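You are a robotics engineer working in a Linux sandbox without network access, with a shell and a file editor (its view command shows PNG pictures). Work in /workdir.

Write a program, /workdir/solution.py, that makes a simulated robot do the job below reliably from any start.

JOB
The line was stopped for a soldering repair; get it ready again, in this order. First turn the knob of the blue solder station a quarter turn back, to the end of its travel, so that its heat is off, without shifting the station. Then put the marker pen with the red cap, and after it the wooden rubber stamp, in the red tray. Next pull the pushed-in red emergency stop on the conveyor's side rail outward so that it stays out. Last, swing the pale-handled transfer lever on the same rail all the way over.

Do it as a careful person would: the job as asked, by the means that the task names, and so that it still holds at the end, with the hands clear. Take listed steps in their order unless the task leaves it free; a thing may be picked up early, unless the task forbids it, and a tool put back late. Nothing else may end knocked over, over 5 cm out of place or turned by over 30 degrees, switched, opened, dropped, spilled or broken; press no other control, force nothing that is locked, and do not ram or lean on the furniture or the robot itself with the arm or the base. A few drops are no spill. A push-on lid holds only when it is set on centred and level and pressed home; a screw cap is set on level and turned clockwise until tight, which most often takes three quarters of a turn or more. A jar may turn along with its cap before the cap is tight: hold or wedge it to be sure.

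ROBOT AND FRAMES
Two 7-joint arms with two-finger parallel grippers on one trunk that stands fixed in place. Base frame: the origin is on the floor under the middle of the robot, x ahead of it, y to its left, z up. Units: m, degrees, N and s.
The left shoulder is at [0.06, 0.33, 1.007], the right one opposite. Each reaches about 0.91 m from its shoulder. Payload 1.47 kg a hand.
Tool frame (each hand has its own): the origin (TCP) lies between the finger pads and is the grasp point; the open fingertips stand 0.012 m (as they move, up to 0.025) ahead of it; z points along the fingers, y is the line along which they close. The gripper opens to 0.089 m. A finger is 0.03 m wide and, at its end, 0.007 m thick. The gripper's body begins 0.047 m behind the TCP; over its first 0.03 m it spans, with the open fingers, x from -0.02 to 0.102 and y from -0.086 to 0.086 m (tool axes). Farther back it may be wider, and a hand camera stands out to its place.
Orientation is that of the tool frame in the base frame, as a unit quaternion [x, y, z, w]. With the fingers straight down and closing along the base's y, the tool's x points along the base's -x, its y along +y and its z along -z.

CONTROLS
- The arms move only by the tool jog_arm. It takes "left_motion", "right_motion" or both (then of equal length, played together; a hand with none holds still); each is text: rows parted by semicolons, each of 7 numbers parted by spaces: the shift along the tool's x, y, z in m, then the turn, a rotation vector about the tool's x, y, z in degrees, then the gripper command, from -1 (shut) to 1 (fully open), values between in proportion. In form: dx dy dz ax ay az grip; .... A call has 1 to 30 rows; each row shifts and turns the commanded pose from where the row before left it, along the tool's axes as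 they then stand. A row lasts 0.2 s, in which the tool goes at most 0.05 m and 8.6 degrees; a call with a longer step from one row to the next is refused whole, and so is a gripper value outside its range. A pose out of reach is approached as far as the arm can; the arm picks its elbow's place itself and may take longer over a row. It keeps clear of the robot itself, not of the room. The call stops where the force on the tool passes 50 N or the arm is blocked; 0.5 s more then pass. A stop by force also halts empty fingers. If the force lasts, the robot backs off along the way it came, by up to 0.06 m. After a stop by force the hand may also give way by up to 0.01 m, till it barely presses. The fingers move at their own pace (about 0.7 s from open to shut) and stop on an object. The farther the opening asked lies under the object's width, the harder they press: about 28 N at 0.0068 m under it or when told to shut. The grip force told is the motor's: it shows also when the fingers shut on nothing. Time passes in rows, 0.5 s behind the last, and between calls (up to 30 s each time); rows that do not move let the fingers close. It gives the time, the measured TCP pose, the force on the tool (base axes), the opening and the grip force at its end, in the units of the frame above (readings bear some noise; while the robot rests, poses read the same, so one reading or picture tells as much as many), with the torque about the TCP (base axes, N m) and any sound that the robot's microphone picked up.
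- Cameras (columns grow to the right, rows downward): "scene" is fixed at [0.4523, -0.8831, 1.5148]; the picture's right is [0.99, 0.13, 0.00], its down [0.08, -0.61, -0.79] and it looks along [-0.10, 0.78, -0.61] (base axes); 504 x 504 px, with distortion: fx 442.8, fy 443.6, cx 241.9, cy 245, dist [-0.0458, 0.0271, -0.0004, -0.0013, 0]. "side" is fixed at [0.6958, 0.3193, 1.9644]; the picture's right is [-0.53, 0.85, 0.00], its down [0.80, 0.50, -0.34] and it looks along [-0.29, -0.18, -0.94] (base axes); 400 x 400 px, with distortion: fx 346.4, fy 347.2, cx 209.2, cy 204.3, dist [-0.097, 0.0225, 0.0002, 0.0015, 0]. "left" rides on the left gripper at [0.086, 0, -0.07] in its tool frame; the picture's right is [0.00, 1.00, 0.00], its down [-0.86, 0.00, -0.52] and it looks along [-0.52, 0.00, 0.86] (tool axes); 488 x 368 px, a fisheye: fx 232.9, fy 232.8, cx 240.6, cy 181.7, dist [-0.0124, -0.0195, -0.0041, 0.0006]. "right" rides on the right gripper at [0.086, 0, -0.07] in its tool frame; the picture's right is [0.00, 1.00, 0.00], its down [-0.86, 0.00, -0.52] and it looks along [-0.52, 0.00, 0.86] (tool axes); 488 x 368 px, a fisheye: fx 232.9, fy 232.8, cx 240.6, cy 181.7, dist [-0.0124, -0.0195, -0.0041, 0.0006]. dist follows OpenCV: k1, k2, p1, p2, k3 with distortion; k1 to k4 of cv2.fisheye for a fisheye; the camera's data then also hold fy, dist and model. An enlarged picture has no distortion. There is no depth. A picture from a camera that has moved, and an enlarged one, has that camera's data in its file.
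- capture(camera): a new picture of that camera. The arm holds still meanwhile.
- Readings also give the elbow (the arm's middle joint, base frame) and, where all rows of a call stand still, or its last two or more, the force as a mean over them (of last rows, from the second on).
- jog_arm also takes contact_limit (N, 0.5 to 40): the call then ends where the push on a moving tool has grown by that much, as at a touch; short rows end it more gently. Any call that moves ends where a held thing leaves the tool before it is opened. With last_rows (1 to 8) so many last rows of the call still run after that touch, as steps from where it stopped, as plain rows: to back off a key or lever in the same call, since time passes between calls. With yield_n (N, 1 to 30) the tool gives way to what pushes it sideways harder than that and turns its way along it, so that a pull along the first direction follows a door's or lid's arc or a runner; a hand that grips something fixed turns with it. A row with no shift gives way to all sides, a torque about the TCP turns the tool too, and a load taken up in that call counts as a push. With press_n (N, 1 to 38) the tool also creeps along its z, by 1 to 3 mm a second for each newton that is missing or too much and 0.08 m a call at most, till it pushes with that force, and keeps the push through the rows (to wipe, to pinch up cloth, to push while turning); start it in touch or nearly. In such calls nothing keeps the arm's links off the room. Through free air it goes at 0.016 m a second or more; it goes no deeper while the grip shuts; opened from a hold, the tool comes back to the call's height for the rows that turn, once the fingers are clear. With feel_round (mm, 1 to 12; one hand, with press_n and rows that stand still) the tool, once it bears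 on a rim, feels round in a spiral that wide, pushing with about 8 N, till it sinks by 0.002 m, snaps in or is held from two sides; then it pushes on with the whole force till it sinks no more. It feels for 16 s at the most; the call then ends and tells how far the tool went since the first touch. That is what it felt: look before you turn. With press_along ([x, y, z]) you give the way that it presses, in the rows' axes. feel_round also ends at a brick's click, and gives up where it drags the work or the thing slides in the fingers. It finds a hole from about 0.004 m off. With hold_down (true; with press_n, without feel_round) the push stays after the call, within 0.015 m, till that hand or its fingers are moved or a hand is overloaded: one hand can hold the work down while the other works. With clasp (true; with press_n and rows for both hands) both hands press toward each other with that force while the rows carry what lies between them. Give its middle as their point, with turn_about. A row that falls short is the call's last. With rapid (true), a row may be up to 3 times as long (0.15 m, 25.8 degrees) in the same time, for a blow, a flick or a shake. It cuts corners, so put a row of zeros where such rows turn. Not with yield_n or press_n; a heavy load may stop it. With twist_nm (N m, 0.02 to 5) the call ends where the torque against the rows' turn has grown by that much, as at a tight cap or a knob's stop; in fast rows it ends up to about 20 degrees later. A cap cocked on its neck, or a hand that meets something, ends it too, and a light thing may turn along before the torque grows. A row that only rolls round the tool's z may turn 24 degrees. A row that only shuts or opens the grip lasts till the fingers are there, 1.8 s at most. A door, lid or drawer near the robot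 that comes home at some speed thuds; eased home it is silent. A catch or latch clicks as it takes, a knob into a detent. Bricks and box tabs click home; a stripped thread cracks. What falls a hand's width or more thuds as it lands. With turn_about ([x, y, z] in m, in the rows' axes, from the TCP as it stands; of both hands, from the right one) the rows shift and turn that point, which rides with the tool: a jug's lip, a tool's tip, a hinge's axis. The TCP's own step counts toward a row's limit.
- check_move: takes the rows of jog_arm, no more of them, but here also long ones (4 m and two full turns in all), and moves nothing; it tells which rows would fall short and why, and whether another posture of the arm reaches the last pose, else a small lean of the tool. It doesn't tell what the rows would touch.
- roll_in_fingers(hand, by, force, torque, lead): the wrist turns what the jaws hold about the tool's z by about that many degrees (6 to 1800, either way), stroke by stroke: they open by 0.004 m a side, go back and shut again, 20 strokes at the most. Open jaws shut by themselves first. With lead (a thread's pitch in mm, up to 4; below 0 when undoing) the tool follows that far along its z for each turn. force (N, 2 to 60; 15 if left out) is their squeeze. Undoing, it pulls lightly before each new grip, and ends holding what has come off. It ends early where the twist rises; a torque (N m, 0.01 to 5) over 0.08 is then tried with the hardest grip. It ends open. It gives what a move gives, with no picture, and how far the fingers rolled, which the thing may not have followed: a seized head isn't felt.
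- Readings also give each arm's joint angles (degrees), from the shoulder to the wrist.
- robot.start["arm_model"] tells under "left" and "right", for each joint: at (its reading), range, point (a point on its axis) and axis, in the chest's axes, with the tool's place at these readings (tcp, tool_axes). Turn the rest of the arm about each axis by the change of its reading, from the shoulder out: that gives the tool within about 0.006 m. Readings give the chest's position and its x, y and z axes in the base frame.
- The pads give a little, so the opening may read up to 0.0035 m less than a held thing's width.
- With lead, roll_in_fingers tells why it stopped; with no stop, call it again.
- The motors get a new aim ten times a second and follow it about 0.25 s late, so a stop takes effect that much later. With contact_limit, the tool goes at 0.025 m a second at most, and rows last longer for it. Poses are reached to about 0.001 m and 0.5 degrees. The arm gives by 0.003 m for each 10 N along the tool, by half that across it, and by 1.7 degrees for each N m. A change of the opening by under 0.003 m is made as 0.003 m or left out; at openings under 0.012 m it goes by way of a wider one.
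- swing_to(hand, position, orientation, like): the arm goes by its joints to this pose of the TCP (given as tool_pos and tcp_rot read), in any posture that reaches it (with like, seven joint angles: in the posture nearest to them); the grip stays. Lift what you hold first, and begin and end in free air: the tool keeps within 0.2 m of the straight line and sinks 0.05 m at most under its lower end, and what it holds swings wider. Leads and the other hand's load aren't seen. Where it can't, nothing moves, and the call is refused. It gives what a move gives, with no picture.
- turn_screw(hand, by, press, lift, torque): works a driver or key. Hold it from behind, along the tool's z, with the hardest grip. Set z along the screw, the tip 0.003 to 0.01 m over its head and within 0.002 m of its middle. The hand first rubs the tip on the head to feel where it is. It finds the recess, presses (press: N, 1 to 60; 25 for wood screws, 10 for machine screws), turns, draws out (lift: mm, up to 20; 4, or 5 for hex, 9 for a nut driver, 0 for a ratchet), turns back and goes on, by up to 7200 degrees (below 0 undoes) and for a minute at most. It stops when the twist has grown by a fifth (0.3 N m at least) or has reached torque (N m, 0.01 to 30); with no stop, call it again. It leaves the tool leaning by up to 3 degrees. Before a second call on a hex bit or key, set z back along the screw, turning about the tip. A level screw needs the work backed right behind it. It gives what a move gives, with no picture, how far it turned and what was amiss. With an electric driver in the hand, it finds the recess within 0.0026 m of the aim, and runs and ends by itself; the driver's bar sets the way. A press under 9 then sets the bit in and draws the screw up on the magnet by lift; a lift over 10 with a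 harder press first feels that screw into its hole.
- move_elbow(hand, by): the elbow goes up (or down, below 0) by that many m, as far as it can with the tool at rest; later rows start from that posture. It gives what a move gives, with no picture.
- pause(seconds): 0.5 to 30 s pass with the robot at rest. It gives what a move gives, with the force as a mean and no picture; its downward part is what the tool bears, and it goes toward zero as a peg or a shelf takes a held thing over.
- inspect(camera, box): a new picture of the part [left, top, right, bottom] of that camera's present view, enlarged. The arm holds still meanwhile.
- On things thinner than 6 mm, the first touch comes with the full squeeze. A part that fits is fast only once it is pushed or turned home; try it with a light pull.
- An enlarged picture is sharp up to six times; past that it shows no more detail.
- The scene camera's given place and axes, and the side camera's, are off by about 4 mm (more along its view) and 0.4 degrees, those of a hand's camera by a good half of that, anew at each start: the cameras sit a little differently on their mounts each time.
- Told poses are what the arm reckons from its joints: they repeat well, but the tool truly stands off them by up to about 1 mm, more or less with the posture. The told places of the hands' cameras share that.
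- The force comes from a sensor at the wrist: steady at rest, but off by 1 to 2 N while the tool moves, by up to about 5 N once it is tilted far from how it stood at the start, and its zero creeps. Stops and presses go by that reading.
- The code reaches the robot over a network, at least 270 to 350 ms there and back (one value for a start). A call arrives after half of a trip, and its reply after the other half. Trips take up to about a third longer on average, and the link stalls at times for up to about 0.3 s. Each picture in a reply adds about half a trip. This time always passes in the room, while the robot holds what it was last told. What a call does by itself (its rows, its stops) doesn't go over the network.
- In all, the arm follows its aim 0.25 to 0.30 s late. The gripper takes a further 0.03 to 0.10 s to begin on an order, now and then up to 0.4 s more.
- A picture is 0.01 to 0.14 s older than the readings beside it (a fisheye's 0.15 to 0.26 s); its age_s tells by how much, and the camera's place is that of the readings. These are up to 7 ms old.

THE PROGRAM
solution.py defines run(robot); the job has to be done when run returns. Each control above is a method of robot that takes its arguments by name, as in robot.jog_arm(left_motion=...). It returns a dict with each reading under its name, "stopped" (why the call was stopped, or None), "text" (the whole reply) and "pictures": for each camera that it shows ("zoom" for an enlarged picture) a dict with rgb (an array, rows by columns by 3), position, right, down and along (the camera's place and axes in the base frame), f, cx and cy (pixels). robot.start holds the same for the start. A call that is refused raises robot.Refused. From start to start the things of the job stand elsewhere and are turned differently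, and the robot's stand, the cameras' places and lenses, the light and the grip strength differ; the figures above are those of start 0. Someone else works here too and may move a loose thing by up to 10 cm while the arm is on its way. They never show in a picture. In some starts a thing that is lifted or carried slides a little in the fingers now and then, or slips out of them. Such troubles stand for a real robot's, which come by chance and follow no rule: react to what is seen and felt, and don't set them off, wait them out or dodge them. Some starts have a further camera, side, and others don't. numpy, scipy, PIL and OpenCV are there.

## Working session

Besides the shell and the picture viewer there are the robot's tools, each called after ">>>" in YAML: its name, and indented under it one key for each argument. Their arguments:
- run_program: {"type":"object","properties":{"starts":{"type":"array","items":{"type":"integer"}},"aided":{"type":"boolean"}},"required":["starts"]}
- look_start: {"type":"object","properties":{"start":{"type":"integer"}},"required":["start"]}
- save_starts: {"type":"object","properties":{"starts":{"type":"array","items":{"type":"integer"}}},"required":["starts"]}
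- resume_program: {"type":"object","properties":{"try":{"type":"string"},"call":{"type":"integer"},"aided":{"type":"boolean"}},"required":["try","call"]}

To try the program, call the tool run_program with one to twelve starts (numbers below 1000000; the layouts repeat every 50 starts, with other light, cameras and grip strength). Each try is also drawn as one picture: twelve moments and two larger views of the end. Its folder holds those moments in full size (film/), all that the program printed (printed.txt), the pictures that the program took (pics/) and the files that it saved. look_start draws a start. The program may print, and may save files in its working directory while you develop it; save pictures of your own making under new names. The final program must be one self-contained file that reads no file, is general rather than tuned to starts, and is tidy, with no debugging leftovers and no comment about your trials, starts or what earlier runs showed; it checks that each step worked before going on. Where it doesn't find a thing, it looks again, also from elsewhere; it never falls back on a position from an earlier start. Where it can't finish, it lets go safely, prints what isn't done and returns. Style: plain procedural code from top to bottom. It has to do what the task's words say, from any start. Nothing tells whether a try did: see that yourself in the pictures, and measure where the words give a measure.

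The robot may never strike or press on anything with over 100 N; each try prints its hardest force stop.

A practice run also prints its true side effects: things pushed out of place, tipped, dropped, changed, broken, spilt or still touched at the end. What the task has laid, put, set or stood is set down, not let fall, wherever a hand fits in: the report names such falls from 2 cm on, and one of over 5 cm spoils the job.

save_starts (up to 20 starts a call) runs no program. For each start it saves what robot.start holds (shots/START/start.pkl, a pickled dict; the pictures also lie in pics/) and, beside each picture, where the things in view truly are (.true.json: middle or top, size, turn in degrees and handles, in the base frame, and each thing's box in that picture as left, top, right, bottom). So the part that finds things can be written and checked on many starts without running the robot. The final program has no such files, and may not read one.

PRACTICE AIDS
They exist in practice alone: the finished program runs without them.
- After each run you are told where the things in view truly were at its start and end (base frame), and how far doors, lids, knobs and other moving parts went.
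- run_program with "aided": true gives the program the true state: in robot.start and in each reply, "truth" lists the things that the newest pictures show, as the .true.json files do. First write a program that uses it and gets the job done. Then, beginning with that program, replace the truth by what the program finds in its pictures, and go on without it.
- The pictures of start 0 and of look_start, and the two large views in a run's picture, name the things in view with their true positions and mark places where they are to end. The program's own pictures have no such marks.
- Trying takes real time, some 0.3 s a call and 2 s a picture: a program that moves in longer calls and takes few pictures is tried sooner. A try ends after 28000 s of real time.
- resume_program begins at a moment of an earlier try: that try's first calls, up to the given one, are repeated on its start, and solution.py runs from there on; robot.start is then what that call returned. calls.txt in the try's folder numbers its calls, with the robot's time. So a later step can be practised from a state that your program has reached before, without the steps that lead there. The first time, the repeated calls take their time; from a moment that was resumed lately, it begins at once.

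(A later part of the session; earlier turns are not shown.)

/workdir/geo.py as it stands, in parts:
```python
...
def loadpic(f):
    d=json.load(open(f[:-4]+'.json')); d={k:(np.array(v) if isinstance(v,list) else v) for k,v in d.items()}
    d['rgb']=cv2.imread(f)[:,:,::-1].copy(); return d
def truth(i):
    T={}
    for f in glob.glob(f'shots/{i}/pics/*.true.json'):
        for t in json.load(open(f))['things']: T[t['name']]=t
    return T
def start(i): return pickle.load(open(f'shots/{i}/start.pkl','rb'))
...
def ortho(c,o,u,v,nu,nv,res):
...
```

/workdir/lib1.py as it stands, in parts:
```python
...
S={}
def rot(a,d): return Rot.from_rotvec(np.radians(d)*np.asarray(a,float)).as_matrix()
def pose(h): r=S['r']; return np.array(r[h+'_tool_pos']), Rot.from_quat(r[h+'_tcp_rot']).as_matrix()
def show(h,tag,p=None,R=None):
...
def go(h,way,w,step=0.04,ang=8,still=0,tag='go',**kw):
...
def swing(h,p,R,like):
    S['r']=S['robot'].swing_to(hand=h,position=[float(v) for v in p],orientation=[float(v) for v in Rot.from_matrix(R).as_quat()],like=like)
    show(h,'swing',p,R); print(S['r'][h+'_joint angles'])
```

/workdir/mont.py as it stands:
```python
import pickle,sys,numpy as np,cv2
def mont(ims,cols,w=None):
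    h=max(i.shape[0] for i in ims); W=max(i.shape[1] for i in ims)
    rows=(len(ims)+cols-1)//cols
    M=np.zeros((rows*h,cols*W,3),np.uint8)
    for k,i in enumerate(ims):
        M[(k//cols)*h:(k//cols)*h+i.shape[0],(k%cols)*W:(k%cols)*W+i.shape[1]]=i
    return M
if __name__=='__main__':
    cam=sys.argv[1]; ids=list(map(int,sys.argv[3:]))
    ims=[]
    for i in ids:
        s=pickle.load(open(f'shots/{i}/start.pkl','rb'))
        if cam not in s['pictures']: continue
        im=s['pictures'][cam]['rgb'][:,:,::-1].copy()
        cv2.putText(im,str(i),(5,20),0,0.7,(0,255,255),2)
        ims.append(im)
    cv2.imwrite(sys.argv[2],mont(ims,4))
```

View /workdir/v/a.png

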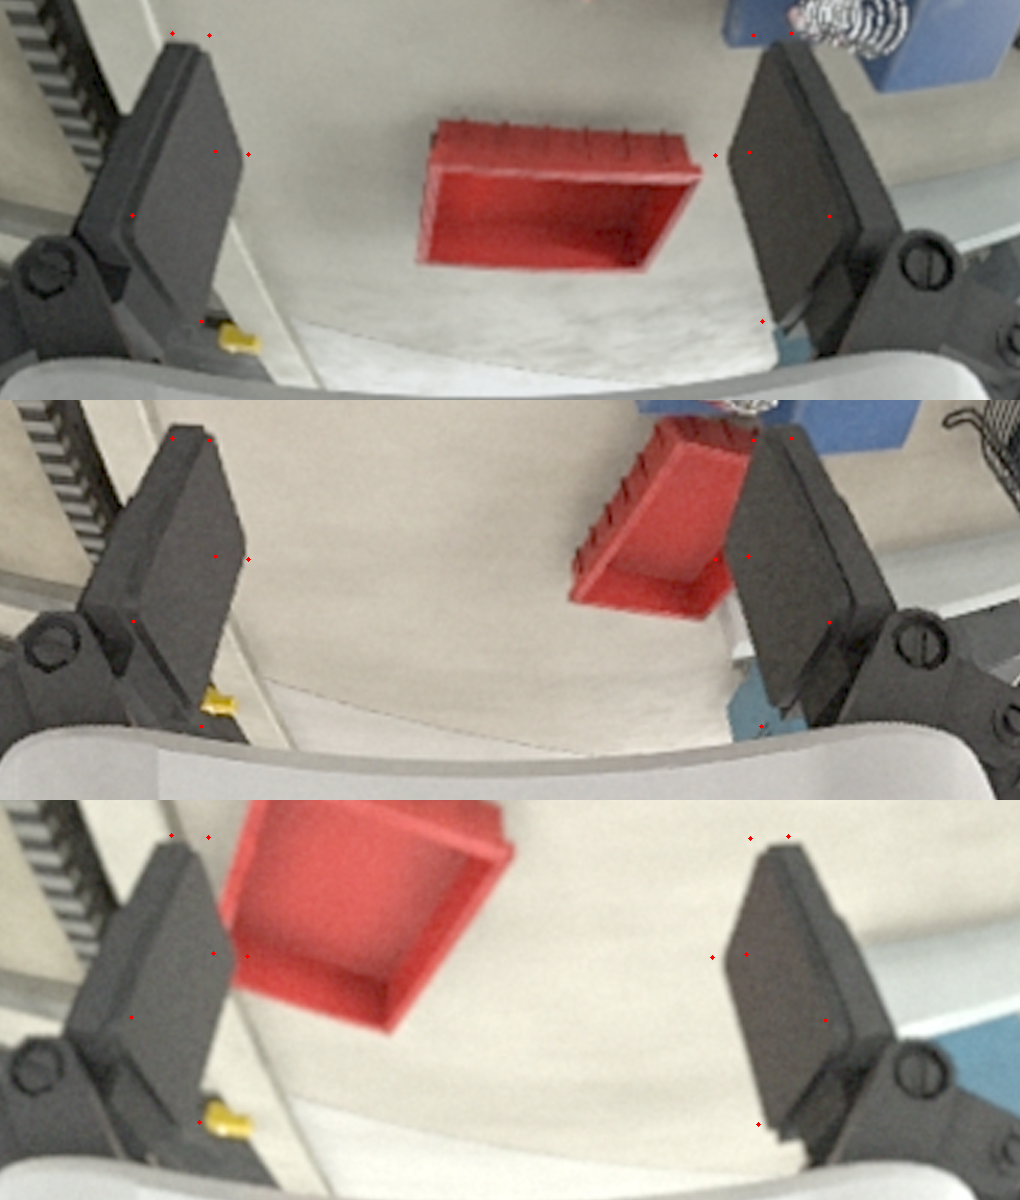

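```bash
mkdir -p /workdir/src && cd /workdir && cat > src/a_head.py <<'E'
"""Gets the line ready: heat off, marker and stamp into the tray, stop pulled out, lever swung over.

Things are found in the hand cameras' pictures by fitting their outlines to colour. The left hand
works on the bench, the right hand on the conveyor's rail. Lengths are in m, angles in degrees.
"""
from types import SimpleNamespace

import cv2
import numpy as np
from scipy.spatial.transform import Rotation

X, Y, Z = np.eye(3)
DOWN = np.diag([-1.0, 1.0, -1.0])
OPEN = 0.089
BENCH_GUESS = 0.765


# ---------------------------------------------------------------- geometry

def turn(axis, degrees):
    """Rotation matrix about a unit axis."""
    x, y, z = axis
    cross = np.array([[0.0, -z, y], [z, 0.0, -x], [-y, x, 0.0]])
    angle = np.radians(degrees)
    return np.eye(3) + np.sin(angle) * cross + (1 - np.cos(angle)) * cross @ cross


def turn_between(first, second):
    """Rotation vector (degrees, base axes) from one orientation to another."""
    return Rotation.from_matrix(second @ first.T).as_rotvec(degrees=True)


def wrap(degrees):
    return (degrees + 180) % 360 - 180


def bearing(vector):
    return np.degrees(np.arctan2(vector[1], vector[0]))


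def length(vector):
    return float(np.linalg.norm(vector))


def block(xs, ys, zs):
    return np.array([[x, y, z] for x in xs for y in ys for z in zs], float)


def lathe(axis, profile):
    """Rings round the x or z axis; the profile lists (place along the axis, radius)."""
    angles = np.linspace(0, 2 * np.pi, 20, endpoint=False)
    ring = np.outer(np.cos(angles), Y) + np.outer(np.sin(angles), np.cross(axis, Y))
    return np.vstack([along * axis + radius * ring for along, radius in profile])


# ---------------------------------------------------------------- the things, as convex coloured parts

# Origin on the bench under the knob's foot, x pointing into the front panel.
STATION = [("blue", block((0, 0.146), (-0.153, -0.067), (0, 0.018))),
           ("yellow", block((0.011, 0.071), (-0.143, -0.079), (0.018, 0.023))),
           ("blue", block((0, 0.146), (-0.057, 0.057), (0.003, 0.086)))]
KNOB_HEIGHT, KNOB_LENGTH = 0.028, 0.018
KNOB = [("black", lathe(X, [(-KNOB_LENGTH, 0.0115), (-0.0165, 0.0125), (0, 0.013)]))]
# Origin in the middle of the underside, x along the long side.
TRAY_INSIDE, TRAY_OUTSIDE, TRAY_FLOOR, TRAY_RIM = (0.096, 0.066), (0.105, 0.075), 0.004, 0.05
TRAY = [("red", np.vstack([block((-0.1, 0.1), (-0.07, 0.07), (0,)),
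                           block((-0.1045, 0.1045), (-0.0745, 0.0745), (0.046, TRAY_RIM))]))]
# Origin in the middle, x toward the cap.
MARKER_RADIUS = 0.009
MARKER = [("red", lathe(X, [(-0.0675, 0.008), (-0.06, 0.008)])),
          ("red", lathe(X, [(0.021, 0.009), (0.064, 0.009), (0.0675, 0.006)])),
          ("white", lathe(X, [(-0.06, 0.0082), (0.019, 0.0082)]))]
# Origin in the middle of the rubber, x along the block, z up the handle.
STAMP_GRIP = 0.061
STAMP = [("wood", np.vstack([block((-0.031, 0.031), (-0.016, 0.016), (0.003, 0.017)),
                             block((-0.028, 0.028), (-0.013, 0.013), (0.021,))])),
         ("wood", lathe(Z, [(0.02, 0.007), (0.04, 0.007)])),
         ("wood", lathe(Z, [(0.038, 0.007), (0.054, 0.0155), (0.068, 0.0155), (0.077, 0.009)]))]
# Origin in the middle of the cap's top, x along the rail.
STOP_TRAVEL = 0.012
STOP = [("red", np.vstack([block((-0.042, 0.042), (-0.022, 0.022), (0,)),
                           block((-0.043, 0.043), (-0.027, 0.027), (-0.006, -0.019))])),
        ("red", block((-0.0515, -0.047), (-0.02, 0.02), (-0.006, -0.05))),
        ("red", block((0.047, 0.0515), (-0.02, 0.02), (-0.006, -0.05)))]
# Origin on the pivot, z up the lever.
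LEVER_THROW, LEVER_GRIP = 50, 0.15
LEVER = [("pale blue", lathe(Z, [(0.085, 0.012), (0.168, 0.012)]))]
# The open fingertips, in the tool frame.
FINGERTIPS = [("black", block((-0.015, 0.015), (side * 0.0465, side * 0.0535), (0.012, -0.03)))
              for side in (-1, 1)]

E
cat > src/b_see.py <<'E'

# ---------------------------------------------------------------- seeing

def project(picture, points):
    """Pixels of base-frame points in a hand camera's picture, fisheye or enlarged."""
    axes = np.array([picture["right"], picture["down"], picture["along"]])
    x, y, z = np.moveaxis((points - picture["position"]) @ axes.T, -1, 0)
    if picture.get("model") == "fisheye":
        radius = np.hypot(x, y) + 1e-9
        angle = np.arctan2(radius, z)
        scale = angle * np.polyval([*picture["dist"][::-1], 1], angle ** 2) / radius
    else:
        scale = 1 / np.maximum(z, 1e-6)
    return (picture["f"] * x * scale + picture["cx"],
            picture.get("fy", picture["f"]) * y * scale + picture["cy"])


def ramp(value, edge, width):
    """From -1 well below the edge to 1 well above it."""
    return np.clip((value - edge) / width, -1, 1)


def colour_evidence(rgb):
    """For each colour, how far each pixel speaks for it (1) or against it (-1)."""
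    logs = np.log(rgb + 0.02)
    warm, golden = logs[..., 0] - logs[..., 1], logs[..., 1] - logs[..., 2]
    tint, bright = warm + golden, rgb.max(axis=2)
    rules = {
        "red": [ramp(warm, 0.45, 0.15), ramp(-golden, -0.35, 0.1)],
        "blue": [ramp(-tint, 0.1, 0.1), ramp(-golden, 0.05, 0.05)],
        "yellow": [ramp(golden, 0.5, 0.15), ramp(-warm, -0.35, 0.1)],
        "wood": [ramp(tint, 0.28, 0.06), ramp(golden, 0.13, 0.04), ramp(-golden, -0.5, 0.1),
                 ramp(-warm, -0.55, 0.1)],
        "white": [ramp(-tint, -0.095, 0.04), ramp(tint, -0.15, 0.05), ramp(bright, 0.55, 0.15)],
        "pale blue": [ramp(-warm, 0.02, 0.03), ramp(tint, -0.35, 0.08), ramp(bright, 0.4, 0.1)],
        "black": [ramp(-bright, -0.55, 0.15), ramp(tint, -0.25, 0.15)],
    }
    return {name: np.min(terms, axis=0) for name, terms in rules.items()}


def plan_view(picture, centre, reach, size=200):
    """The picture laid onto the level plane through centre, as colour evidence; rows run along x."""
    step = 2 * reach / size
    offsets = (np.arange(size) - (size - 1) / 2) * step
    columns, rows = project(picture, centre + offsets[:, None, None] * X + offsets[None, :, None] * Y)
    columns, rows = columns.astype(np.float32), rows.astype(np.float32)
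    evidence = colour_evidence(cv2.remap(picture["balanced"], columns, rows, cv2.INTER_LINEAR))
    known = cv2.remap(picture["free"], columns, rows, cv2.INTER_NEAREST)
    return SimpleNamespace(eye=picture["position"], centre=centre, step=step, size=size, known=known,
                           evidence={name: value * known for name, value in evidence.items()})


def paint(view, parts, pose):
    """Picture of a thing at a pose in a plan view: each pixel holds the number of its part, or 0."""
    labels = np.zeros((view.size, view.size), np.uint8)
    for number, (_, points) in enumerate(parts, 1):
        rays = points @ pose[1].T + pose[0] - view.eye
        scale = (view.centre[2] - view.eye[2]) / np.minimum(rays[:, 2:], -0.005)
        spots = (view.eye + rays * scale - view.centre)[:, 1::-1] / view.step + (view.size - 1) / 2
        hull = cv2.convexHull(np.round(np.clip(spots, -2000, 2000) * 16).astype(np.int32))
        cv2.fillConvexPoly(labels, hull, number, shift=4)
    return labels


def gain(views, parts, pose):
    """Area of the right colour less area of the wrong colour under a thing's outline."""
    total = 0.0
    for view in views:
        labels = paint(view, parts, pose)
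        for number, (colour, _) in enumerate(parts, 1):
            total += float(view.evidence[colour][labels == number].sum()) * view.step ** 2
    return total


def likeness(views, parts, pose):
    """How well a thing explains its poorest view: each colour fills its parts and ends at them."""
    marks = []
    for view in views:
        labels = paint(view, parts, pose)
        inside = (labels > 0).astype(np.uint8)
        near, far = (cv2.dilate(inside, np.ones((width, width), np.uint8)) for width in (7, 19))
        border = (far > near) & (view.known > 0)
        if view.known[inside > 0].sum() <= 0.3 * inside.sum() or not border.any():
            return -1.0
        for colour in {colour for colour, _ in parts}:
            numbers = [number for number, part in enumerate(parts, 1) if part[0] == colour]
            area = np.isin(labels, numbers) & (view.known > 0)
            if area.sum() > 20:
                marks.append(float(np.mean(view.evidence[colour][area] > 0)))
        marks.append(1 - float(np.mean(view.evidence[parts[-1][0]][border] > 0)))
    return min(marks)


def climb(score, start, steps, rounds=5):
    """Pattern search for the values with the highest score; a step of 0 keeps that value."""
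    best, steps = np.array(start, float), np.array(steps, float)
    top = score(best)
    for _ in range(rounds):
        for _ in range(25):
            before = best
            for move in np.diag(steps)[steps > 0]:
                for trial in (best + move, best - move):
                    value = score(trial)
                    if value > top:
                        best, top = trial, value
                        break
            if best is before:
                break
            onward = 2 * best - before
            value = score(onward)
            if value > top:
                best, top = onward, value
        steps /= 2
    return best


def moved(pose, change):
    """A pose shifted by change[:3] and turned about the vertical by change[3]."""
    return pose[0] + change[:3], turn(Z, change[3]) @ pose[1]


def refine(views, parts, pose, steps, rounds=5):
    """The pose nearby that fits the views best; steps are for x, y, z and the turn."""
    change = climb(lambda trial: gain(views, parts, moved(pose, trial)), np.zeros(4), steps, rounds)
    return moved(pose, change)

E
cat > dev.py <<'E'
import glob,sys
src=''.join(open(f).read() for f in sorted(glob.glob('/workdir/src/[a-c]_*.py')))
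exec(compile(src,'src','exec'))
import geo,pickle,time
from mont import mont
np.set_printoptions(precision=4,suppress=True,linewidth=170)
def showview(view,parts,pose,pic,scale=2,txt=''):
    o=(np.arange(view.size)-(view.size-1)/2)*view.step
    c,r=project(pic,view.centre+o[:,None,None]*X+o[None,:,None]*Y)
    im=cv2.remap(pic['rgb'],c.astype(np.float32),r.astype(np.float32),cv2.INTER_LINEAR)[:,:,::-1].copy()
    ev=cv2.cvtColor(((view.evidence[parts[-1][0]]+1)*127).astype(np.uint8),cv2.COLOR_GRAY2BGR)
    out=[]
    for a in (im,ev):
        a=cv2.resize(a,None,fx=scale,fy=scale,interpolation=cv2.INTER_NEAREST)
        if pose is not None:
            l=cv2.resize(paint(view,parts,pose),None,fx=scale,fy=scale,interpolation=cv2.INTER_NEAREST)
            for k in range(1,len(parts)+1):
                cs,_=cv2.findContours((l==k).astype(np.uint8),cv2.RETR_LIST,cv2.CHAIN_APPROX_NONE); cv2.drawContours(a,cs,-1,(0,255,0),1)
        out.append(a)
    out=np.hstack(out); cv2.putText(out,txt,(3,12),0,0.42,(0,255,255),1)
    return out
E
cat > c1.py <<'E'
from dev import *
# finger calibration on the raw picture, by edges
def tool(s,h): return np.array(s[h+'_tool_pos']),Rotation.from_quat(s[h+'_tcp_rot']).as_matrix()
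def edges(par):
    yi,yo,tip,hw=par; P=[];N=[]
    t=np.linspace(0.12,0.88,10)[:,None]
    for sd in(-1,1):
        cs=np.array([[hw,sd*yo,tip-0.016],[hw,sd*yo,tip],[hw,sd*yi,tip],[-hw,sd*yi,tip],[-hw,sd*yi,tip-0.028]])
        for a,b in zip(cs[:-1],cs[1:]): P.append(a+t*(b-a)); N.append(sd*np.tile(b-a,(10,1))*0.02)
    return np.vstack(P),np.vstack(N)
def score(pic,G,pose,par,d):
    P,T=edges(par); p,R=pose
    a=np.array(project(pic,p+(P-d)@R.T)).T; b=np.array(project(pic,p+(P+T-d)@R.T)).T
    t=(b-a); t/=np.linalg.norm(t,axis=1)[:,None]; n=np.stack([-t[:,1],t[:,0]],1)
    f=lambda q: cv2.remap(G,q[None,:,0].astype(np.float32),q[None,:,1].astype(np.float32),cv2.INTER_LINEAR)[0]
    return float(np.mean(f(a+1.2*n)-f(a-1.2*n)))
data=[]
for i in range(20):
    s=geo.start(i)
    for h in('left','right'):
        pic=s['pictures'][h]; G=cv2.GaussianBlur(pic['rgb'].max(2).astype(np.float32),(0,0),0.8); data.append((i,h,pic,G,tool(s,h)))
par=np.array([0.0465,0.0535,0.012,0.015])
g=np.arange(-0.005,0.0051,0.00125)
D=[]
for i,h,pic,G,pose in data:
    c=max((np.array([x,y,z]) for x in g for y in g for z in g),key=lambda d:score(pic,G,pose,par,d)); D.append(c)
for it in range(3):
    D=[climb(lambda d:score(pic,G,pose,par,d),d0,[0.001]*3,6) for (i,h,pic,G,pose),d0 in zip(data,D)]
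    D=np.array(D); print('mean',D.mean(0),'std',D.std(0),np.mean([score(x[2],x[3],x[4],par,d) for x,d in zip(data,D)]))
    D0=D-D.mean(0)
    par=climb(lambda q:np.mean([score(x[2],x[3],x[4],q,d) for x,d in zip(data,D0)]),par,[0.0005]*4,4); print(par)
    D=D0
D=[climb(lambda d:score(pic,G,pose,par,d),d0,[0.001]*3,6) for (i,h,pic,G,pose),d0 in zip(data,D)]
for x,d in list(zip(data,D))[:14]: print(x[0],x[1],(d*1000).round(1),round(score(x[2],x[3],x[4],par,d)))
pickle.dump({(x[0],x[1]):d for x,d in zip(data,D)},open('cal.pkl','wb'))
E
time python3 c1.py
```

```text
mean [ 0.0023  0.0002 -0.0022] std [0.002  0.0014 0.0021] 75.89211587905884
[0.0449 0.0524 0.0116 0.0149]
mean [-0.      0.0002  0.0001] std [0.0019 0.0014 0.0021] 83.80777626037597
[0.0448 0.0524 0.0116 0.0149]
mean [-0.      0.0002  0.    ] std [0.002  0.0014 0.0021] 83.81020879745483
[0.0448 0.0524 0.0116 0.0149]
0 left [-0.6 -0.8  2.1] 65
0 right [-0.2 -0.9  2.6] 90
1 left [1.  2.  1.4] 84
1 right [ 1.9 -1.  -0.5] 78
2 left [ 0.1  0.1 -0.1] 96
2 right [0.9 0.2 1.5] 102
3 left [-2.3 -0.8 -1.6] 78
3 right [ 3.  -1.3  2.8] 109
4 left [ 3.2 -0.7 -0.7] 103
4 right [-0.1  0.1  0. ] 108
5 left [-1.6  0.2  3. ] 93
5 right [-4.3 -1.1  3.5] 76
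6 left [-0.4  0.1  0.5] 90
6 right [ 1.5 -2.3 -0.5] 78
real	0m8.391s
user	0m8.244s
sys	0m0.167s
```

```bash
cd /workdir && python3 - <<'E'
import re
s=open('src/a_head.py').read()
i=s.index("# The open fingertips")
s=s[:i]+'''
# For the search: the parts, the half-width of a view that holds the thing, its ways of resting
# (orientation, origin's height over the bench) and its tell-tale patches (colour, middle, area range).
LEVEL = np.eye(3)
THINGS = {
    "solder station": (STATION, 0.22, [(LEVEL, 0)], [("blue", (0.073, -0.03, 0.04), 0.008, 0.09)]),
    "tray": (TRAY, 0.2, [(LEVEL, 0)], [("red", (0, 0, 0.035), 0.006, 0.09)]),
    "marker": (MARKER, 0.13, [(LEVEL, MARKER_RADIUS)],
               [("red", (0.044, 0, 0), 0.0003, 0.0025), ("white", (-0.02, 0, 0), 0.0005, 0.003)]),
    "stamp": (STAMP, 0.1, [(LEVEL, 0), (turn(X, 90), 0.016), (turn(Y, 100), 0.031)],
              [("wood", (0, 0, 0.033), 0.0007, 0.009)]),
    "emergency stop": (STOP, 0.11, [(LEVEL, 0.02)], [("red", (0, 0, -0.01), 0.002, 0.016)]),
    "lever": (LEVER, 0.1, [(LEVEL, -0.065)], [("pale blue", (0, 0, 0.127), 0.0003, 0.008)]),
}

'''
open('src/a_head.py','w').write(s)
E
cat > src/c_find.py <<'E'

def patches(view, colour, smallest, largest):
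    """Middles of the patches of a colour whose area is within bounds, the largest first."""
    mask = cv2.morphologyEx((view.evidence[colour] > 0).astype(np.uint8), cv2.MORPH_OPEN, np.ones((2, 2)))
    _, _, stats, middles = cv2.connectedComponentsWithStats(mask)
    areas = stats[:, cv2.CC_STAT_AREA] * view.step ** 2
    offsets = (middles[:, ::-1] - view.size / 2) * view.step
    return [view.centre + [*offsets[index], 0] for index in np.argsort(-areas)
            if index > 0 and smallest < areas[index] < largest][:5]


def spot(picture, name, bench, centre, reach):
    """Pose of the named thing within a square round centre, or None if the picture doesn't show it."""
    parts, size, rests, telltales = THINGS[name]
    best, best_mark = None, 0.62
    for colour, middle, smallest, largest in telltales:
        height = bench + rests[0][1] + middle[2]
        wide = plan_view(picture, np.array([*centre[:2], height]), reach, int(reach / 0.0015))
        for point in patches(wide, colour, smallest, largest):
            views = [plan_view(picture, point, size)]
            for rest, lift in rests:
                guesses = []
                for yaw in range(0, 360, 15):
                    rotation = turn(Z, yaw) @ rest
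                    origin = point - rotation @ middle
                    guesses.append((np.array([*origin[:2], bench + lift]), rotation))
                guesses.sort(key=lambda guess: -gain(views, parts, guess))
                fits = [refine(views, parts, guess, (0.008, 0.008, 0, 8), 4) for guess in guesses[:3]]
                pose = max(fits, key=lambda fit: gain(views, parts, fit))
                mark = likeness(views, parts, pose)
                if mark > best_mark:
                    best, best_mark = pose, mark
            if best_mark > 0.9:
                return best
    return best


def finger_contrast(picture, brightness, tool, offset):
    """How sharply the open fingertips' edges show where a camera this far off its place would see them."""
    shares = np.linspace(0.1, 0.9, 10)[:, None]
    total = 0.0
    for side in (-1, 1):
        corners = np.array([[0.015, 0.0524, -0.0044], [0.015, 0.0524, 0.0116], [0.015, 0.0448, 0.0116],
                            [-0.015, 0.0448, 0.0116], [-0.015, 0.0448, -0.0164]]) * [1, side, 1]
        edges = np.array([first + shares * (second - first) for first, second in zip(corners, corners[1:])])
        pixels = np.stack(project(picture, tool[0] + (edges - offset) @ tool[1].T), axis=-1)
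        along = np.gradient(pixels, axis=1)
        outward = 1.2 * side * along[..., ::-1] * [-1, 1] / np.linalg.norm(along, axis=2, keepdims=True)
        outer, inner = (cv2.remap(brightness, (pixels + sign * outward).astype(np.float32), None,
                                  cv2.INTER_LINEAR) for sign in (1, -1))
        total += float(np.mean(outer - inner))
    return total


def calibrate(picture, tool):
    """A hand camera's true offset on its mount, from the open fingertips, and its white, from the gripper."""
    rgb = picture["rgb"].astype(np.float32)
    brightness = cv2.GaussianBlur(rgb.max(axis=2), (0, 0), 0.8)
    grid = np.linspace(-0.006, 0.006, 9)
    first = max(block(grid, grid, grid), key=lambda offset: finger_contrast(picture, brightness, tool, offset))
    offset = climb(lambda offset: finger_contrast(picture, brightness, tool, offset), first, [0.001] * 3)
    middle = rgb.shape[1] // 2
    white = np.median(rgb[-18:-2, middle - 50:middle + 50], axis=(0, 1))
    return offset, white / white.max()


def prepare(picture, tool, offset, white):
    """Corrects the camera's place, balances the colours and masks out the gripper."""
    rgb = cv2.GaussianBlur(picture["rgb"].astype(np.float32), (0, 0), 0.6) / white
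    bright = rgb.max(axis=2)
    rgb /= np.percentile(bright[bright > 8], 70)
    free = np.ones(bright.shape, np.float32)
    if picture.get("model") == "fisheye":
        below = (np.arange(len(rgb))[:, None] - picture["cy"]) / picture["f"]
        grey = rgb.min(axis=2) > 0.6 * rgb.max(axis=2)
        gripper = (below > 0.57) | ((below > 0) & grey & (rgb.max(axis=2) < 0.42)) | (bright < 8)
        free -= cv2.dilate(gripper.astype(np.uint8), np.ones((3, 3), np.uint8))
    return {**picture, "position": picture["position"] + tool[1] @ offset,
            "balanced": rgb.astype(np.float32), "free": free}

E
cat >> dev.py <<'E'
def tool(s,h): return np.array(s[h+'_tool_pos']),Rotation.from_quat(s[h+'_tcp_rot']).as_matrix()
_c={}
def cal(i,h):
    if (i,h) not in _c: s=geo.start(i); _c[i,h]=calibrate(s['pictures'][h],tool(s,h))
    return _c[i,h]
def startpic(i,h):
    s=geo.start(i); return prepare(s['pictures'][h],tool(s,h),*cal(i,h))
def toolof(pic):
    A=np.array([pic['right'],pic['down'],pic['along']]); B=np.array([[0,1,0],[-0.855,0,-0.518],[-0.518,0,0.855]])
    return (None,A.T@B)
def runcal(run,h):
    if (run,h) not in _c:
        p=geo.loadpic(glob.glob(f'runs/{run}*/pics/000_{h}.png')[0]); R=toolof(p)[1]
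        _c[run,h]=calibrate(p,(p['position']-R@CAM,R))
    return _c[run,h]
def _cam():
    s=geo.start(1);p,R=tool(s,'left'); return R.T@(s['pictures']['left']['position']-p)
CAM=_cam()
def runpic(run,n,h):
    p=geo.loadpic(glob.glob(f'runs/{run}*/pics/{n:03d}_*.png')[0]); return prepare(p,toolof(p),*runcal(run,h))
def truepose(T,name):
    if name=='solder station': return np.array(T['solder station heat knob']['pivot'])-0.028*Z,np.eye(3)
    if name=='tray': t=T['red reject tray']; return np.array([*t.get('top',t.get('centre'))[:2],0.765]),turn(Z,t['yaw'])
    if name=='marker': t=T['marker pen']; return np.array(t['centre']),turn(Z,t['yaw'])
    if name=='stamp': t=T['rubber stamp']; return np.array([*t['centre'][:2],0.765]),turn(Z,t['yaw'])
    if name=='emergency stop': return np.array(T[name]['centre'])+0.011*Z,turn(Z,90)
    if name=='lever': return np.array(T['transfer lever']['pivot']),np.eye(3)
E
cat > c2.py <<'E'
from dev import *
print(CAM)
ims=[]
for i in range(20):
    T=geo.truth(i); line='%2d'%i
    for name in THINGS:
        h='right' if name in('emergency stop','lever') else 'left'
        pic=startpic(i,h); t0=time.time()
        pose=spot(pic,name,0.765,*((np.array([0.62,0.28]),0.5) if h=='left' else (np.array([0.35,-0.35]),0.3)))
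        dt=time.time()-t0; tp=truepose(T,name); parts=THINGS[name][0]
        v=plan_view(pic,tp[0]+tp[1]@THINGS[name][3][0][1],THINGS[name][1])
        if pose is None: line+=' | %s NONE (%.2f)     '%(name[:4],likeness([v],parts,tp)); ims.append(showview(v,parts,tp,pic,1,f'{i} {name}'))
        else:
            e=turn_between(tp[1],pose[1]); yaw=e[2] if name in('marker','solder station') else wrap(2*e[2])/2
            line+=' | %s %4.0f %4.0f %4.0f%s %.2f %.1fs'%(name[:4],*((pose[0]-tp[0])[:2]*1000),yaw if name!='lever' else 0,' ' if pose[1][2,2]>0.9 else 'L',likeness([v],parts,pose),dt)
    print(line)
cv2.imwrite('v/a.png',mont(ims[:24],4))
E
time python3 c2.py
```

```text
[ 0.0851  0.0003 -0.0706]
 0 | sold  134  -25  162  0.83 0.1s | tray   -7   -3   -1  0.93 0.0s | mark NONE (0.58)      | stam   -2   -1    3  0.93 0.1s | emer    1   -3    1  0.98 0.0s | leve    3  -11    0  0.68 0.0s
 1 | sold  141  -19  167  0.81 0.0s | tray   -7    0   -1  0.95 0.0s | mark   -1    1   -2  0.72 0.3s | stam   -2   -1   -4  0.81 0.2s | emer    1    0    0  0.98 0.0s | leve    5   -9    0  0.69 0.0s
 2 | sold    2    4    0  0.81 0.0s | tray   -5   -4    0  0.95 0.0s | mark   -0   -3    0  0.83 0.3s | stam   -0   -2   -4  0.88 0.1s | emer   -0   -3    1  0.99 0.0s | leve   -6   -2    0  0.83 0.0s
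 3 | sold    5    1    0  0.84 0.0s | tray   -6   -0    0  0.98 0.0s | mark    0   -2    0  0.79 0.2s | stam   -3   -2    0  0.89 0.2s | emer    0   -1   -1  0.99 0.0s | leve    0   -1    0  0.72 0.0s
 4 | sold    1    3    0  0.84 0.1s | tray   -2   -2    0  0.97 0.0s | mark    1   -2   -1  0.80 0.2s | stam    1   -2    8  0.80 0.1s | emer   -1   -1    0  0.99 0.0s | leve   34 -490    0  -1.00 0.1s
 5 | sold  563  258    3  -1.00 0.1s | tray   -4   -0   -0  0.96 0.0s | mark   -1    1   -1  0.74 0.2s | stam   -1    1    3  0.93 0.1s | emer   -0   -1   -2  0.98 0.0s | leve NONE (-1.00)     
 6 | sold  555  292    1  -1.00 0.1s | tray   -7    0    0  0.95 0.0s | mark   -1   -2    0  0.80 0.2s | stam   29  -14   76L 0.88 0.1s | emer    2    0    1  0.99 0.0s | leve   21 -445    0  -1.00 0.0s
 7 | sold    4    4    0  0.80 0.1s | tray   -1   -0    0  0.96 0.0s | mark    1    1   -1  0.64 0.3s | stam   -1   -0   -2  0.90 0.2s | emer   -1    2   -1  0.99 0.0s | leve  -72 -363    0  -1.00 0.1s
 8 | sold  580  236   51  -1.00 0.1s | tray   -4   -0   -1  0.96 0.0s | mark   -1   -2   -0  0.83 0.2s | stam   28   -5  -19L 0.76 0.1s | emer    2    1    0  0.99 0.0s | leve NONE (-1.00)     
 9 | sold    4    5    0  0.79 0.0s | tray   -5   -3    1  0.94 0.0s | mark   -1   -1   -1  0.80 0.3s | stam   -2   -1    0  0.94 0.1s | emer   -1   -3    1  1.00 0.0s | leve   -6   -0    0  0.81 0.1s
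10 | sold  142  -11  171  0.81 0.0s | tray   -5    1    0  0.96 0.0s | mark   -1    0    1  0.81 0.2s | stam   30   -1  -22L 0.78 0.1s | emer   -2   -3    0  0.99 0.0s | leve   -0   -2    0  0.66 0.0s
11 | sold NONE (0.82)      | tray   -4   -2   -0  0.95 0.0s | mark    1   -1   -0  0.79 0.3s | stam   -1   -1   -2  0.91 0.1s | emer   -1   -0    0  0.99 0.0s | leve   -1  -12    0  0.68 0.1s
12 | sold  559  223   44  -1.00 0.1s | tray  -10    1    0  0.93 0.0s | mark   -2   -1   -0  0.77 0.2s | stam  -17   14    5L 0.92 0.1s | emer   -2   -2    0  1.00 0.0s | leve NONE (-1.00)     
13 | sold NONE (0.60)      | tray   -6    3    1  0.95 0.0s | mark   -2    3    0  0.78 0.2s | stam   -2    3    5  0.90 0.1s | emer    1   -0    0  0.99 0.0s | leve NONE (-1.00)     
14 | sold    2    6    0  0.79 0.0s | tray   -7    0    1  0.93 0.0s | mark   -1   -1   -0  0.80 0.3s | stam   -2   -2   -9  0.75 0.3s | emer   -1   -2    1  1.00 0.0s | leve NONE (0.54)     
15 | sold    3    9    0  0.80 0.0s | tray   -3    1   -0  0.93 0.0s | mark    0    1   -0  0.79 0.3s | stam    0    1    4  0.78 0.4s | emer    1   -4    0  1.00 0.0s | leve   -6   -9    0  0.75 0.0s
16 | sold  557  222   41  -1.00 0.1s | tray   -7   -2    1  0.94 0.0s | mark   -4    1   -1  0.71 0.3s | stam   -6    1   -0  0.84 0.2s | emer   -2   -1   -1  0.99 0.0s | leve    6 -428    0  -1.00 0.1s
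17 | sold  146   -7  173  0.86 0.1s | tray   -2    0   -0  0.96 0.0s | mark    1    1   -0  0.75 0.2s | stam   -1    1    1  0.93 0.1s | emer    0   -2    0  0.99 0.0s | leve   -6   -2    0  0.86 0.0s
18 | sold    2    1    1  0.81 0.0s | tray   -4   -1   -0  0.96 0.0s | mark   -2   -0   -0  0.81 0.2s | stam   -2   -1    2  0.91 0.1s | emer   -0    0   -1  0.99 0.0s | leve   31  -13    0  0.69 0.0s
19 | sold    1   -0    0  0.81 0.0s | tray   -8   -3   -1  0.93 0.0s | mark   -3   -4    0  0.78 0.2s | stam   -4   -4   -6  0.84 0.2s | emer   -1   -0    0  0.99 0.0s | leve   23 -449    0  -1.00 0.0s
real	0m21.942s
user	0m21.408s
sys	0m0.416s
```

```bash
cd /workdir && cat > c3.py <<'E'
from dev import *
def fitdims(name,make,par,steps,obs):
    def sc(q): 
        parts=make(*q); return sum(gain([v],parts,tp)*w for v,tp,w in obs)
    q=climb(sc,par,steps,4); print(name,q); return make(*q)
def obs_for(name,items,size=None,n=300):
    out=[]
    for pic,i,w in items:
        tp=truepose(geo.truth(i),name); v=plan_view(pic,tp[0]+tp[1]@THINGS[name][3][0][1],size or THINGS[name][1],n); v.pic=pic; out.append((v,tp,w))
    return out
SL=[(startpic(i,'left'),i,1) for i in range(20)]; SR=[(startpic(i,'right'),i,1) for i in range(20)]
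R3=lambda n,h='left':(runpic('003',n,h),0,5)
R4=lambda n,h='left':(runpic('004',n,h),6,5)
ims=[]
def vis(o,parts,ks):
    for k in ks: ims.append(showview(o[k][0],parts,o[k][1],o[k][0].pic,1)[:,:300])
o=obs_for('tray',[R3(10),R3(16),R3(17)]+SL)
p=fitdims('tray',lambda a,b,c,d,h:[("red", np.vstack([block((-a,a),(-b,b),(0,)),block((-c,c),(-d,d),(h-0.004,h))]))],[0.1,0.07,0.1045,0.0745,0.05],[0.002]*5,o); vis(o,p,[0,3,4])
o=obs_for('solder station',[R3(21),R4(3)]+SL,0.17)
p=fitdims('station',lambda x0,x1,y0,y1,h,a,b,c,d,e,sx0,sx1,sy0,sy1:[("blue", block((a,b),(c,d),(0,e))),("yellow", block((sx0,sx1),(sy0,sy1),(e,e+0.004))),("blue", block((x0,x1),(y0,y1),(0.003,h)))],[0,0.146,-0.057,0.057,0.086,0,0.146,-0.153,-0.067,0.018,0.011,0.071,-0.143,-0.079],[0.002]*14,o); vis(o,p,[0,1,3])
o=obs_for('stamp',[R3(2),R3(4)]+SL,0.07)
p=fitdims('stamp',lambda a,b,h,r,z0,z1,z2,rt,rn:[("wood", np.vstack([block((-a,a),(-b,b),(0.003,h-0.004)),block((-a+0.003,a-0.003),(-b+0.003,b-0.003),(h,))])),("wood", lathe(Z, [(0.02,rn),(0.04,rn)])),("wood", lathe(Z, [(0.038,rn),(z0,r),(z1,r),(z2,rt)]))],[0.031,0.016,0.021,0.0155,0.054,0.068,0.077,0.009,0.007],[0.001]*9,o); vis(o,p,[0,1,3])
o=obs_for('emergency stop',[R3(n,'right') for n in(25,30,35,40)]+[R4(46,'right'),R4(49,'right')]+SR,0.09)
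p=fitdims('stop',lambda top,a,b,c,d,z1,z2,f,g,z3:[("red", np.vstack([block((-a,a),(-b,b),(top,)),block((-c,c),(-d,d),(z1,z2))])),("red", block((-f,-0.047),(-g,g),(z1,z3))),("red", block((0.047,f),(-g,g),(z1,z3)))],[0,0.042,0.022,0.043,0.027,-0.006,-0.019,0.0515,0.02,-0.05],[0.001]*10,o); vis(o,p,[0,3,4])
o=obs_for('lever',[R3(27,'right'),R3(42,'right'),R4(46,'right'),R4(69,'right')],0.1)
p=fitdims('lever',lambda a,b,r:[("pale blue", lathe(Z, [(a,r),(b,r)]))],[0.085,0.168,0.012],[0.001]*3,o)
for k in range(4): im=showview(o[k][0],p,o[k][1],o[k][0].pic,1); ims+= [im[:,:300],im[:,300:]]
for run,n,i in(('002',4,0),('004',5,6),('004',7,6),('004',42,6)):
    pic=runpic(run,n,'left'); k=np.array(geo.truth(i)['solder station heat knob']['pivot']); v=plan_view(pic,k-0.009*X,0.035,300)
    im=showview(v,KNOB,(k,np.eye(3)),pic,1); ims+=[im[:,:300],im[:,300:]] if n!=42 and n!=7 else []
vs=[plan_view(runpic('004',n,'left'),k-0.009*X,0.035,250) for n in (5,7)]
print(refine(vs,KNOB,(k,np.eye(3)),(0.002,0.002,0.002,0))[0]-k)
cv2.imwrite('v/a.png',mont(ims,6))
E
time python3 c3.py
```

```text
tray [0.1005 0.0708 0.1045 0.0755 0.0447]
station [ 0.0025  0.1425 -0.056   0.056   0.084   0.0018  0.14   -0.1482 -0.0685  0.03    0.009   0.0675 -0.1417 -0.0825]
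stamp [0.0312 0.0152 0.015  0.0155 0.0517 0.066  0.076  0.008  0.0076]
stop [-0.0003  0.0441  0.022   0.0432  0.0275 -0.0047 -0.0185  0.0525  0.0205 -0.0475]
lever [0.09   0.1869 0.0135]
[-0.0025  0.0002 -0.0018]
real	0m16.110s
user	0m15.089s
sys	0m0.494s
```

View /workdir/v/a.png

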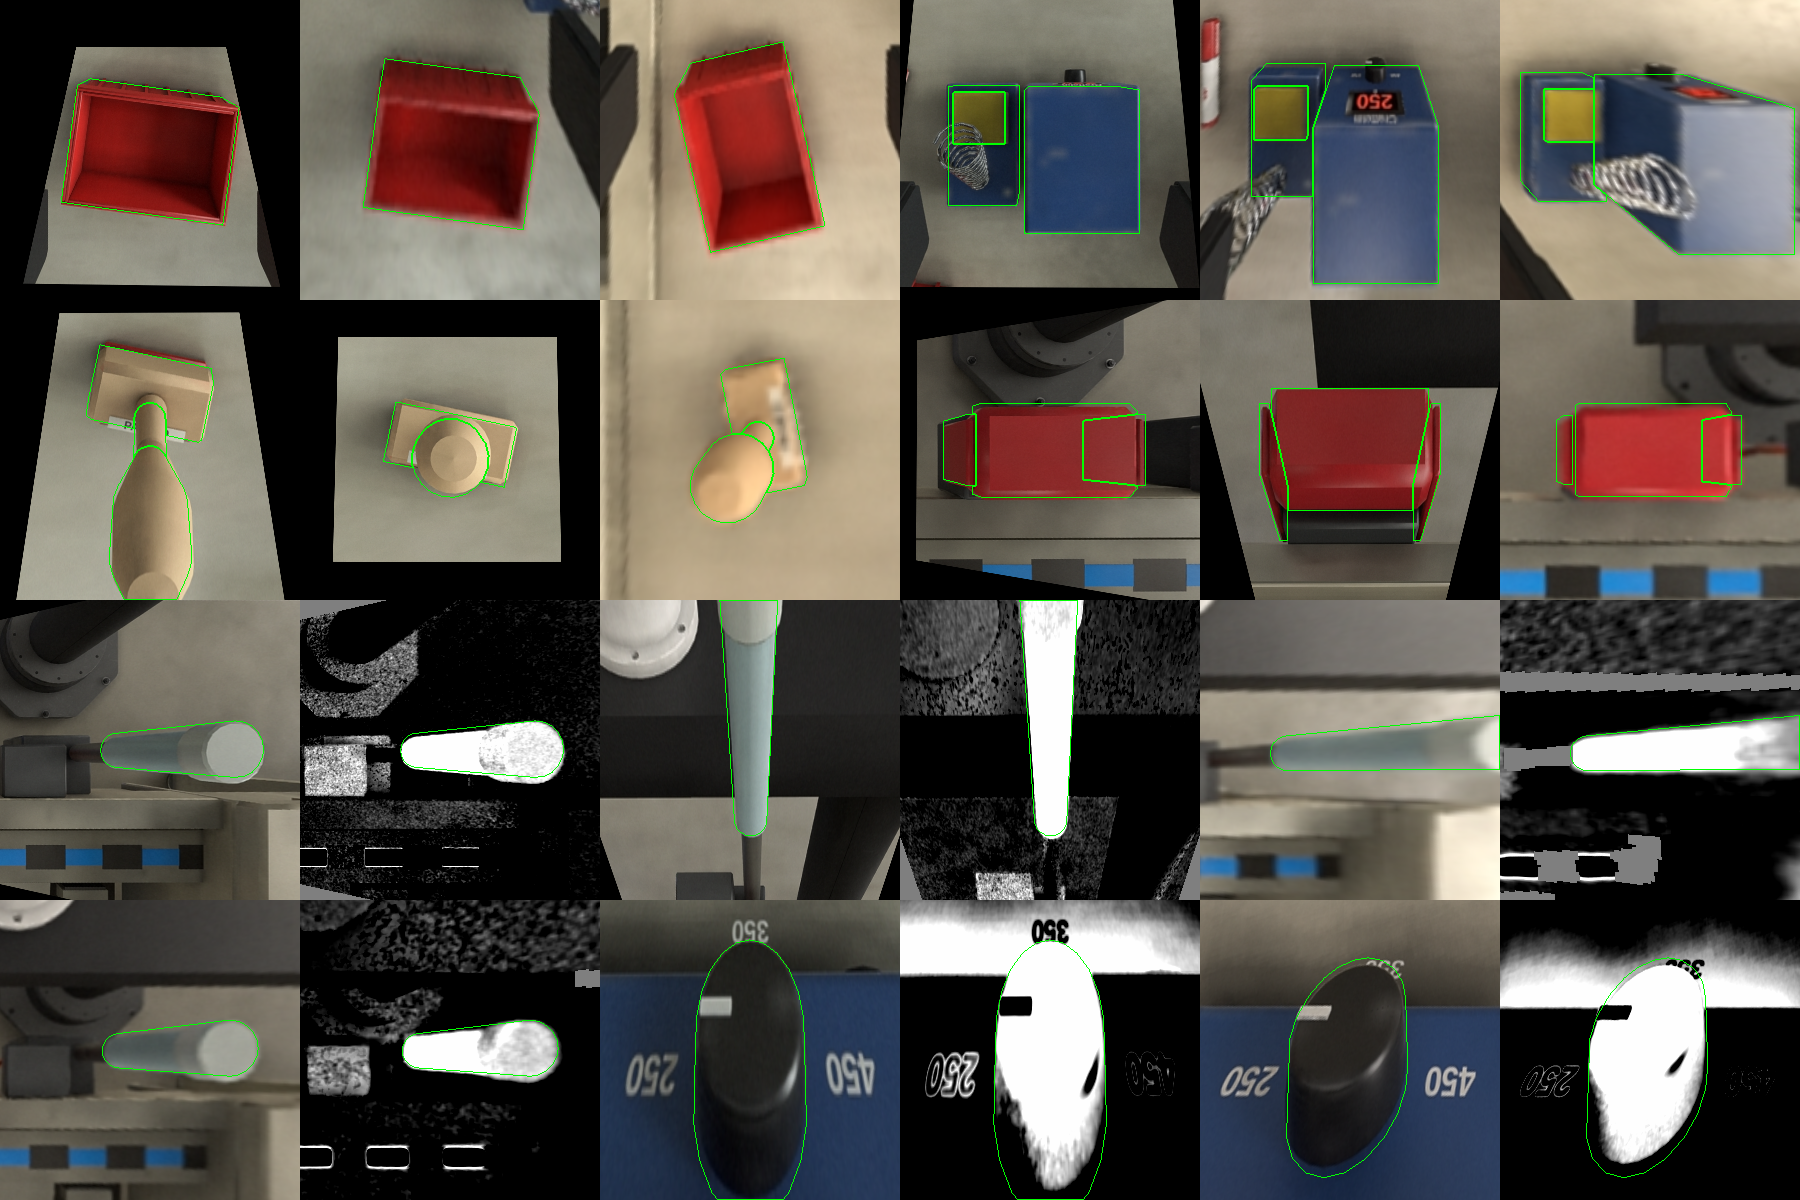

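```bash
cd /workdir && cat > t4.py <<'E'
def run(robot):
    S['r']=robot.start; S['robot']=robot
    R=rot(Z,90)@DOWN
    swing('left',np.array([0.5,0.15,1.02]),R,[20,0,0,100,0,80,-90])
    R2=rot(X,50)@R
    swing('right',np.array([0.5,-0.10,1.13]),R2,[0,-20,0,120,0,80,90])
    for w in (0.028,0.05):
        go('left',[],w,still=1)
        robot.inspect(camera='right',box=[141,70,341,270])
    go('left',[(np.array([0.5,0.15,1.02]),rot(Z,180)@DOWN)],0.028)
    robot.inspect(camera='right',box=[131,60,351,280])
E
cat lib1.py t4.py > solution.py
```

```text
(no output)
```

>>> run_program:
  starts: [0]

```text
start 0: the program ran to its end; ended at 16 s after 8 calls; force stops 0; side effects: transfer valve lever was not taken as far as it goes; picture: runs/005_start0/film.png
truly, at the start (base frame, m): solder station heat knob middle [0.48, 0.528, 0.793], turned to 90.0 degrees (shut 0.0, open 270.0); marker pen middle [0.534, 0.295, 0.774], turned 163.0 degrees; red reject tray top [0.807, 0.266, 0.769], turned 82.0 degrees; rubber stamp middle [0.484, 0.13, 0.803], turned 78.0 degrees; emergency stop middle [0.35, -0.43, 0.774], slid to 0.012 (shut 0.0, open 0.012); transfer lever middle [0.338, -0.21, 0.822], turned to 0.0 degrees (shut 0.0, open 50.0); solder station middle [0.562, 0.48, 0.833], turned -90.0 degrees
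truly, at the end (base frame, m): solder station heat knob middle [0.48, 0.528, 0.793], turned to 90.0 degrees (shut 0.0, open 270.0); marker pen middle [0.534, 0.295, 0.774], turned 163.0 degrees; red reject tray top [0.807, 0.266, 0.769], turned 82.0 degrees; rubber stamp middle [0.484, 0.13, 0.803], turned 78.0 degrees; emergency stop middle [0.35, -0.43, 0.774], slid to 0.012 (shut 0.0, open 0.012); transfer lever middle [0.338, -0.21, 0.822], turned to 0.0 degrees (shut 0.0, open 50.0); red reject tray middle [0.807, 0.266, 0.79], turned 82.0 degrees; solder station middle [0.562, 0.48, 0.833], turned -90.0 degrees
truly, parts that move: solder station heat knob turns from 0 (shut) to 270 (open) degrees: 90 at the start, 90 to 90 on the way, 90 at the end; emergency stop slides from 0 (shut) to 12 (open) mm: 12 at the start, 12 to 12 on the way, 12 at the end; transfer lever turns from 0 (shut) to 50 (open) degrees: 0 at the start, 0 to 0 on the way, 0 at the end
swing t 2.3 p [0.0003 0.0006 0.0003] [0.  0.2 0.2] F [-0.4, 0.6, 0.4] M [-0.09, -0.05, 0.0] w 0.0888 0.0 None  []
[19.1, -0.4, 3.0, 108.6, 0.1, 72.0, -67.7]
swing t 7.8 p [ 0.0003  0.     -0.0006] [-0.2  0.   0.2] F [-1.3, -0.1, 1.1] M [-0.13, -0.19, -0.13] w 0.0888 0.0 None  []
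[37.1, -7.9, -27.4, 111.5, 48.1, 72.7, 85.5]
go t 9.3 p [0.5005 0.1501 1.0203]  F [-0.2, 0.2, 0.0] M [-0.02, -0.03, 0.0] w 0.0278 0.1 None  []
go t 11.1 p [0.5005 0.1501 1.0203]  F [-0.3, 0.1, -0.1] M [-0.02, -0.05, 0.0] w 0.0496 0.0 None  []
go t 14.9 p [ 0.0008 -0.0002  0.0005] [-0.  -0.1  0.2] F [-0.1, 0.3, 0.1] M [-0.04, -0.01, 0.01] w 0.0278 0.0 None  []
```

```bash
cd /workdir && cat > m2.py <<'E'
from dev import *
ims=[]
for f in sorted(glob.glob('runs/005*/pics/*zoom.png')):
    pic=runpic('005',int(f.split('/')[-1][:3]),'right')
    ims.append(geo.ortho(pic,[0.5,0.15,1.07],X,-Z,520,480,0.0005))
cv2.imwrite('v/a.png',(255*(mont(ims,3)/255.)**0.7).astype(np.uint8))
E
python3 m2.py
```

```text
(no output)
```

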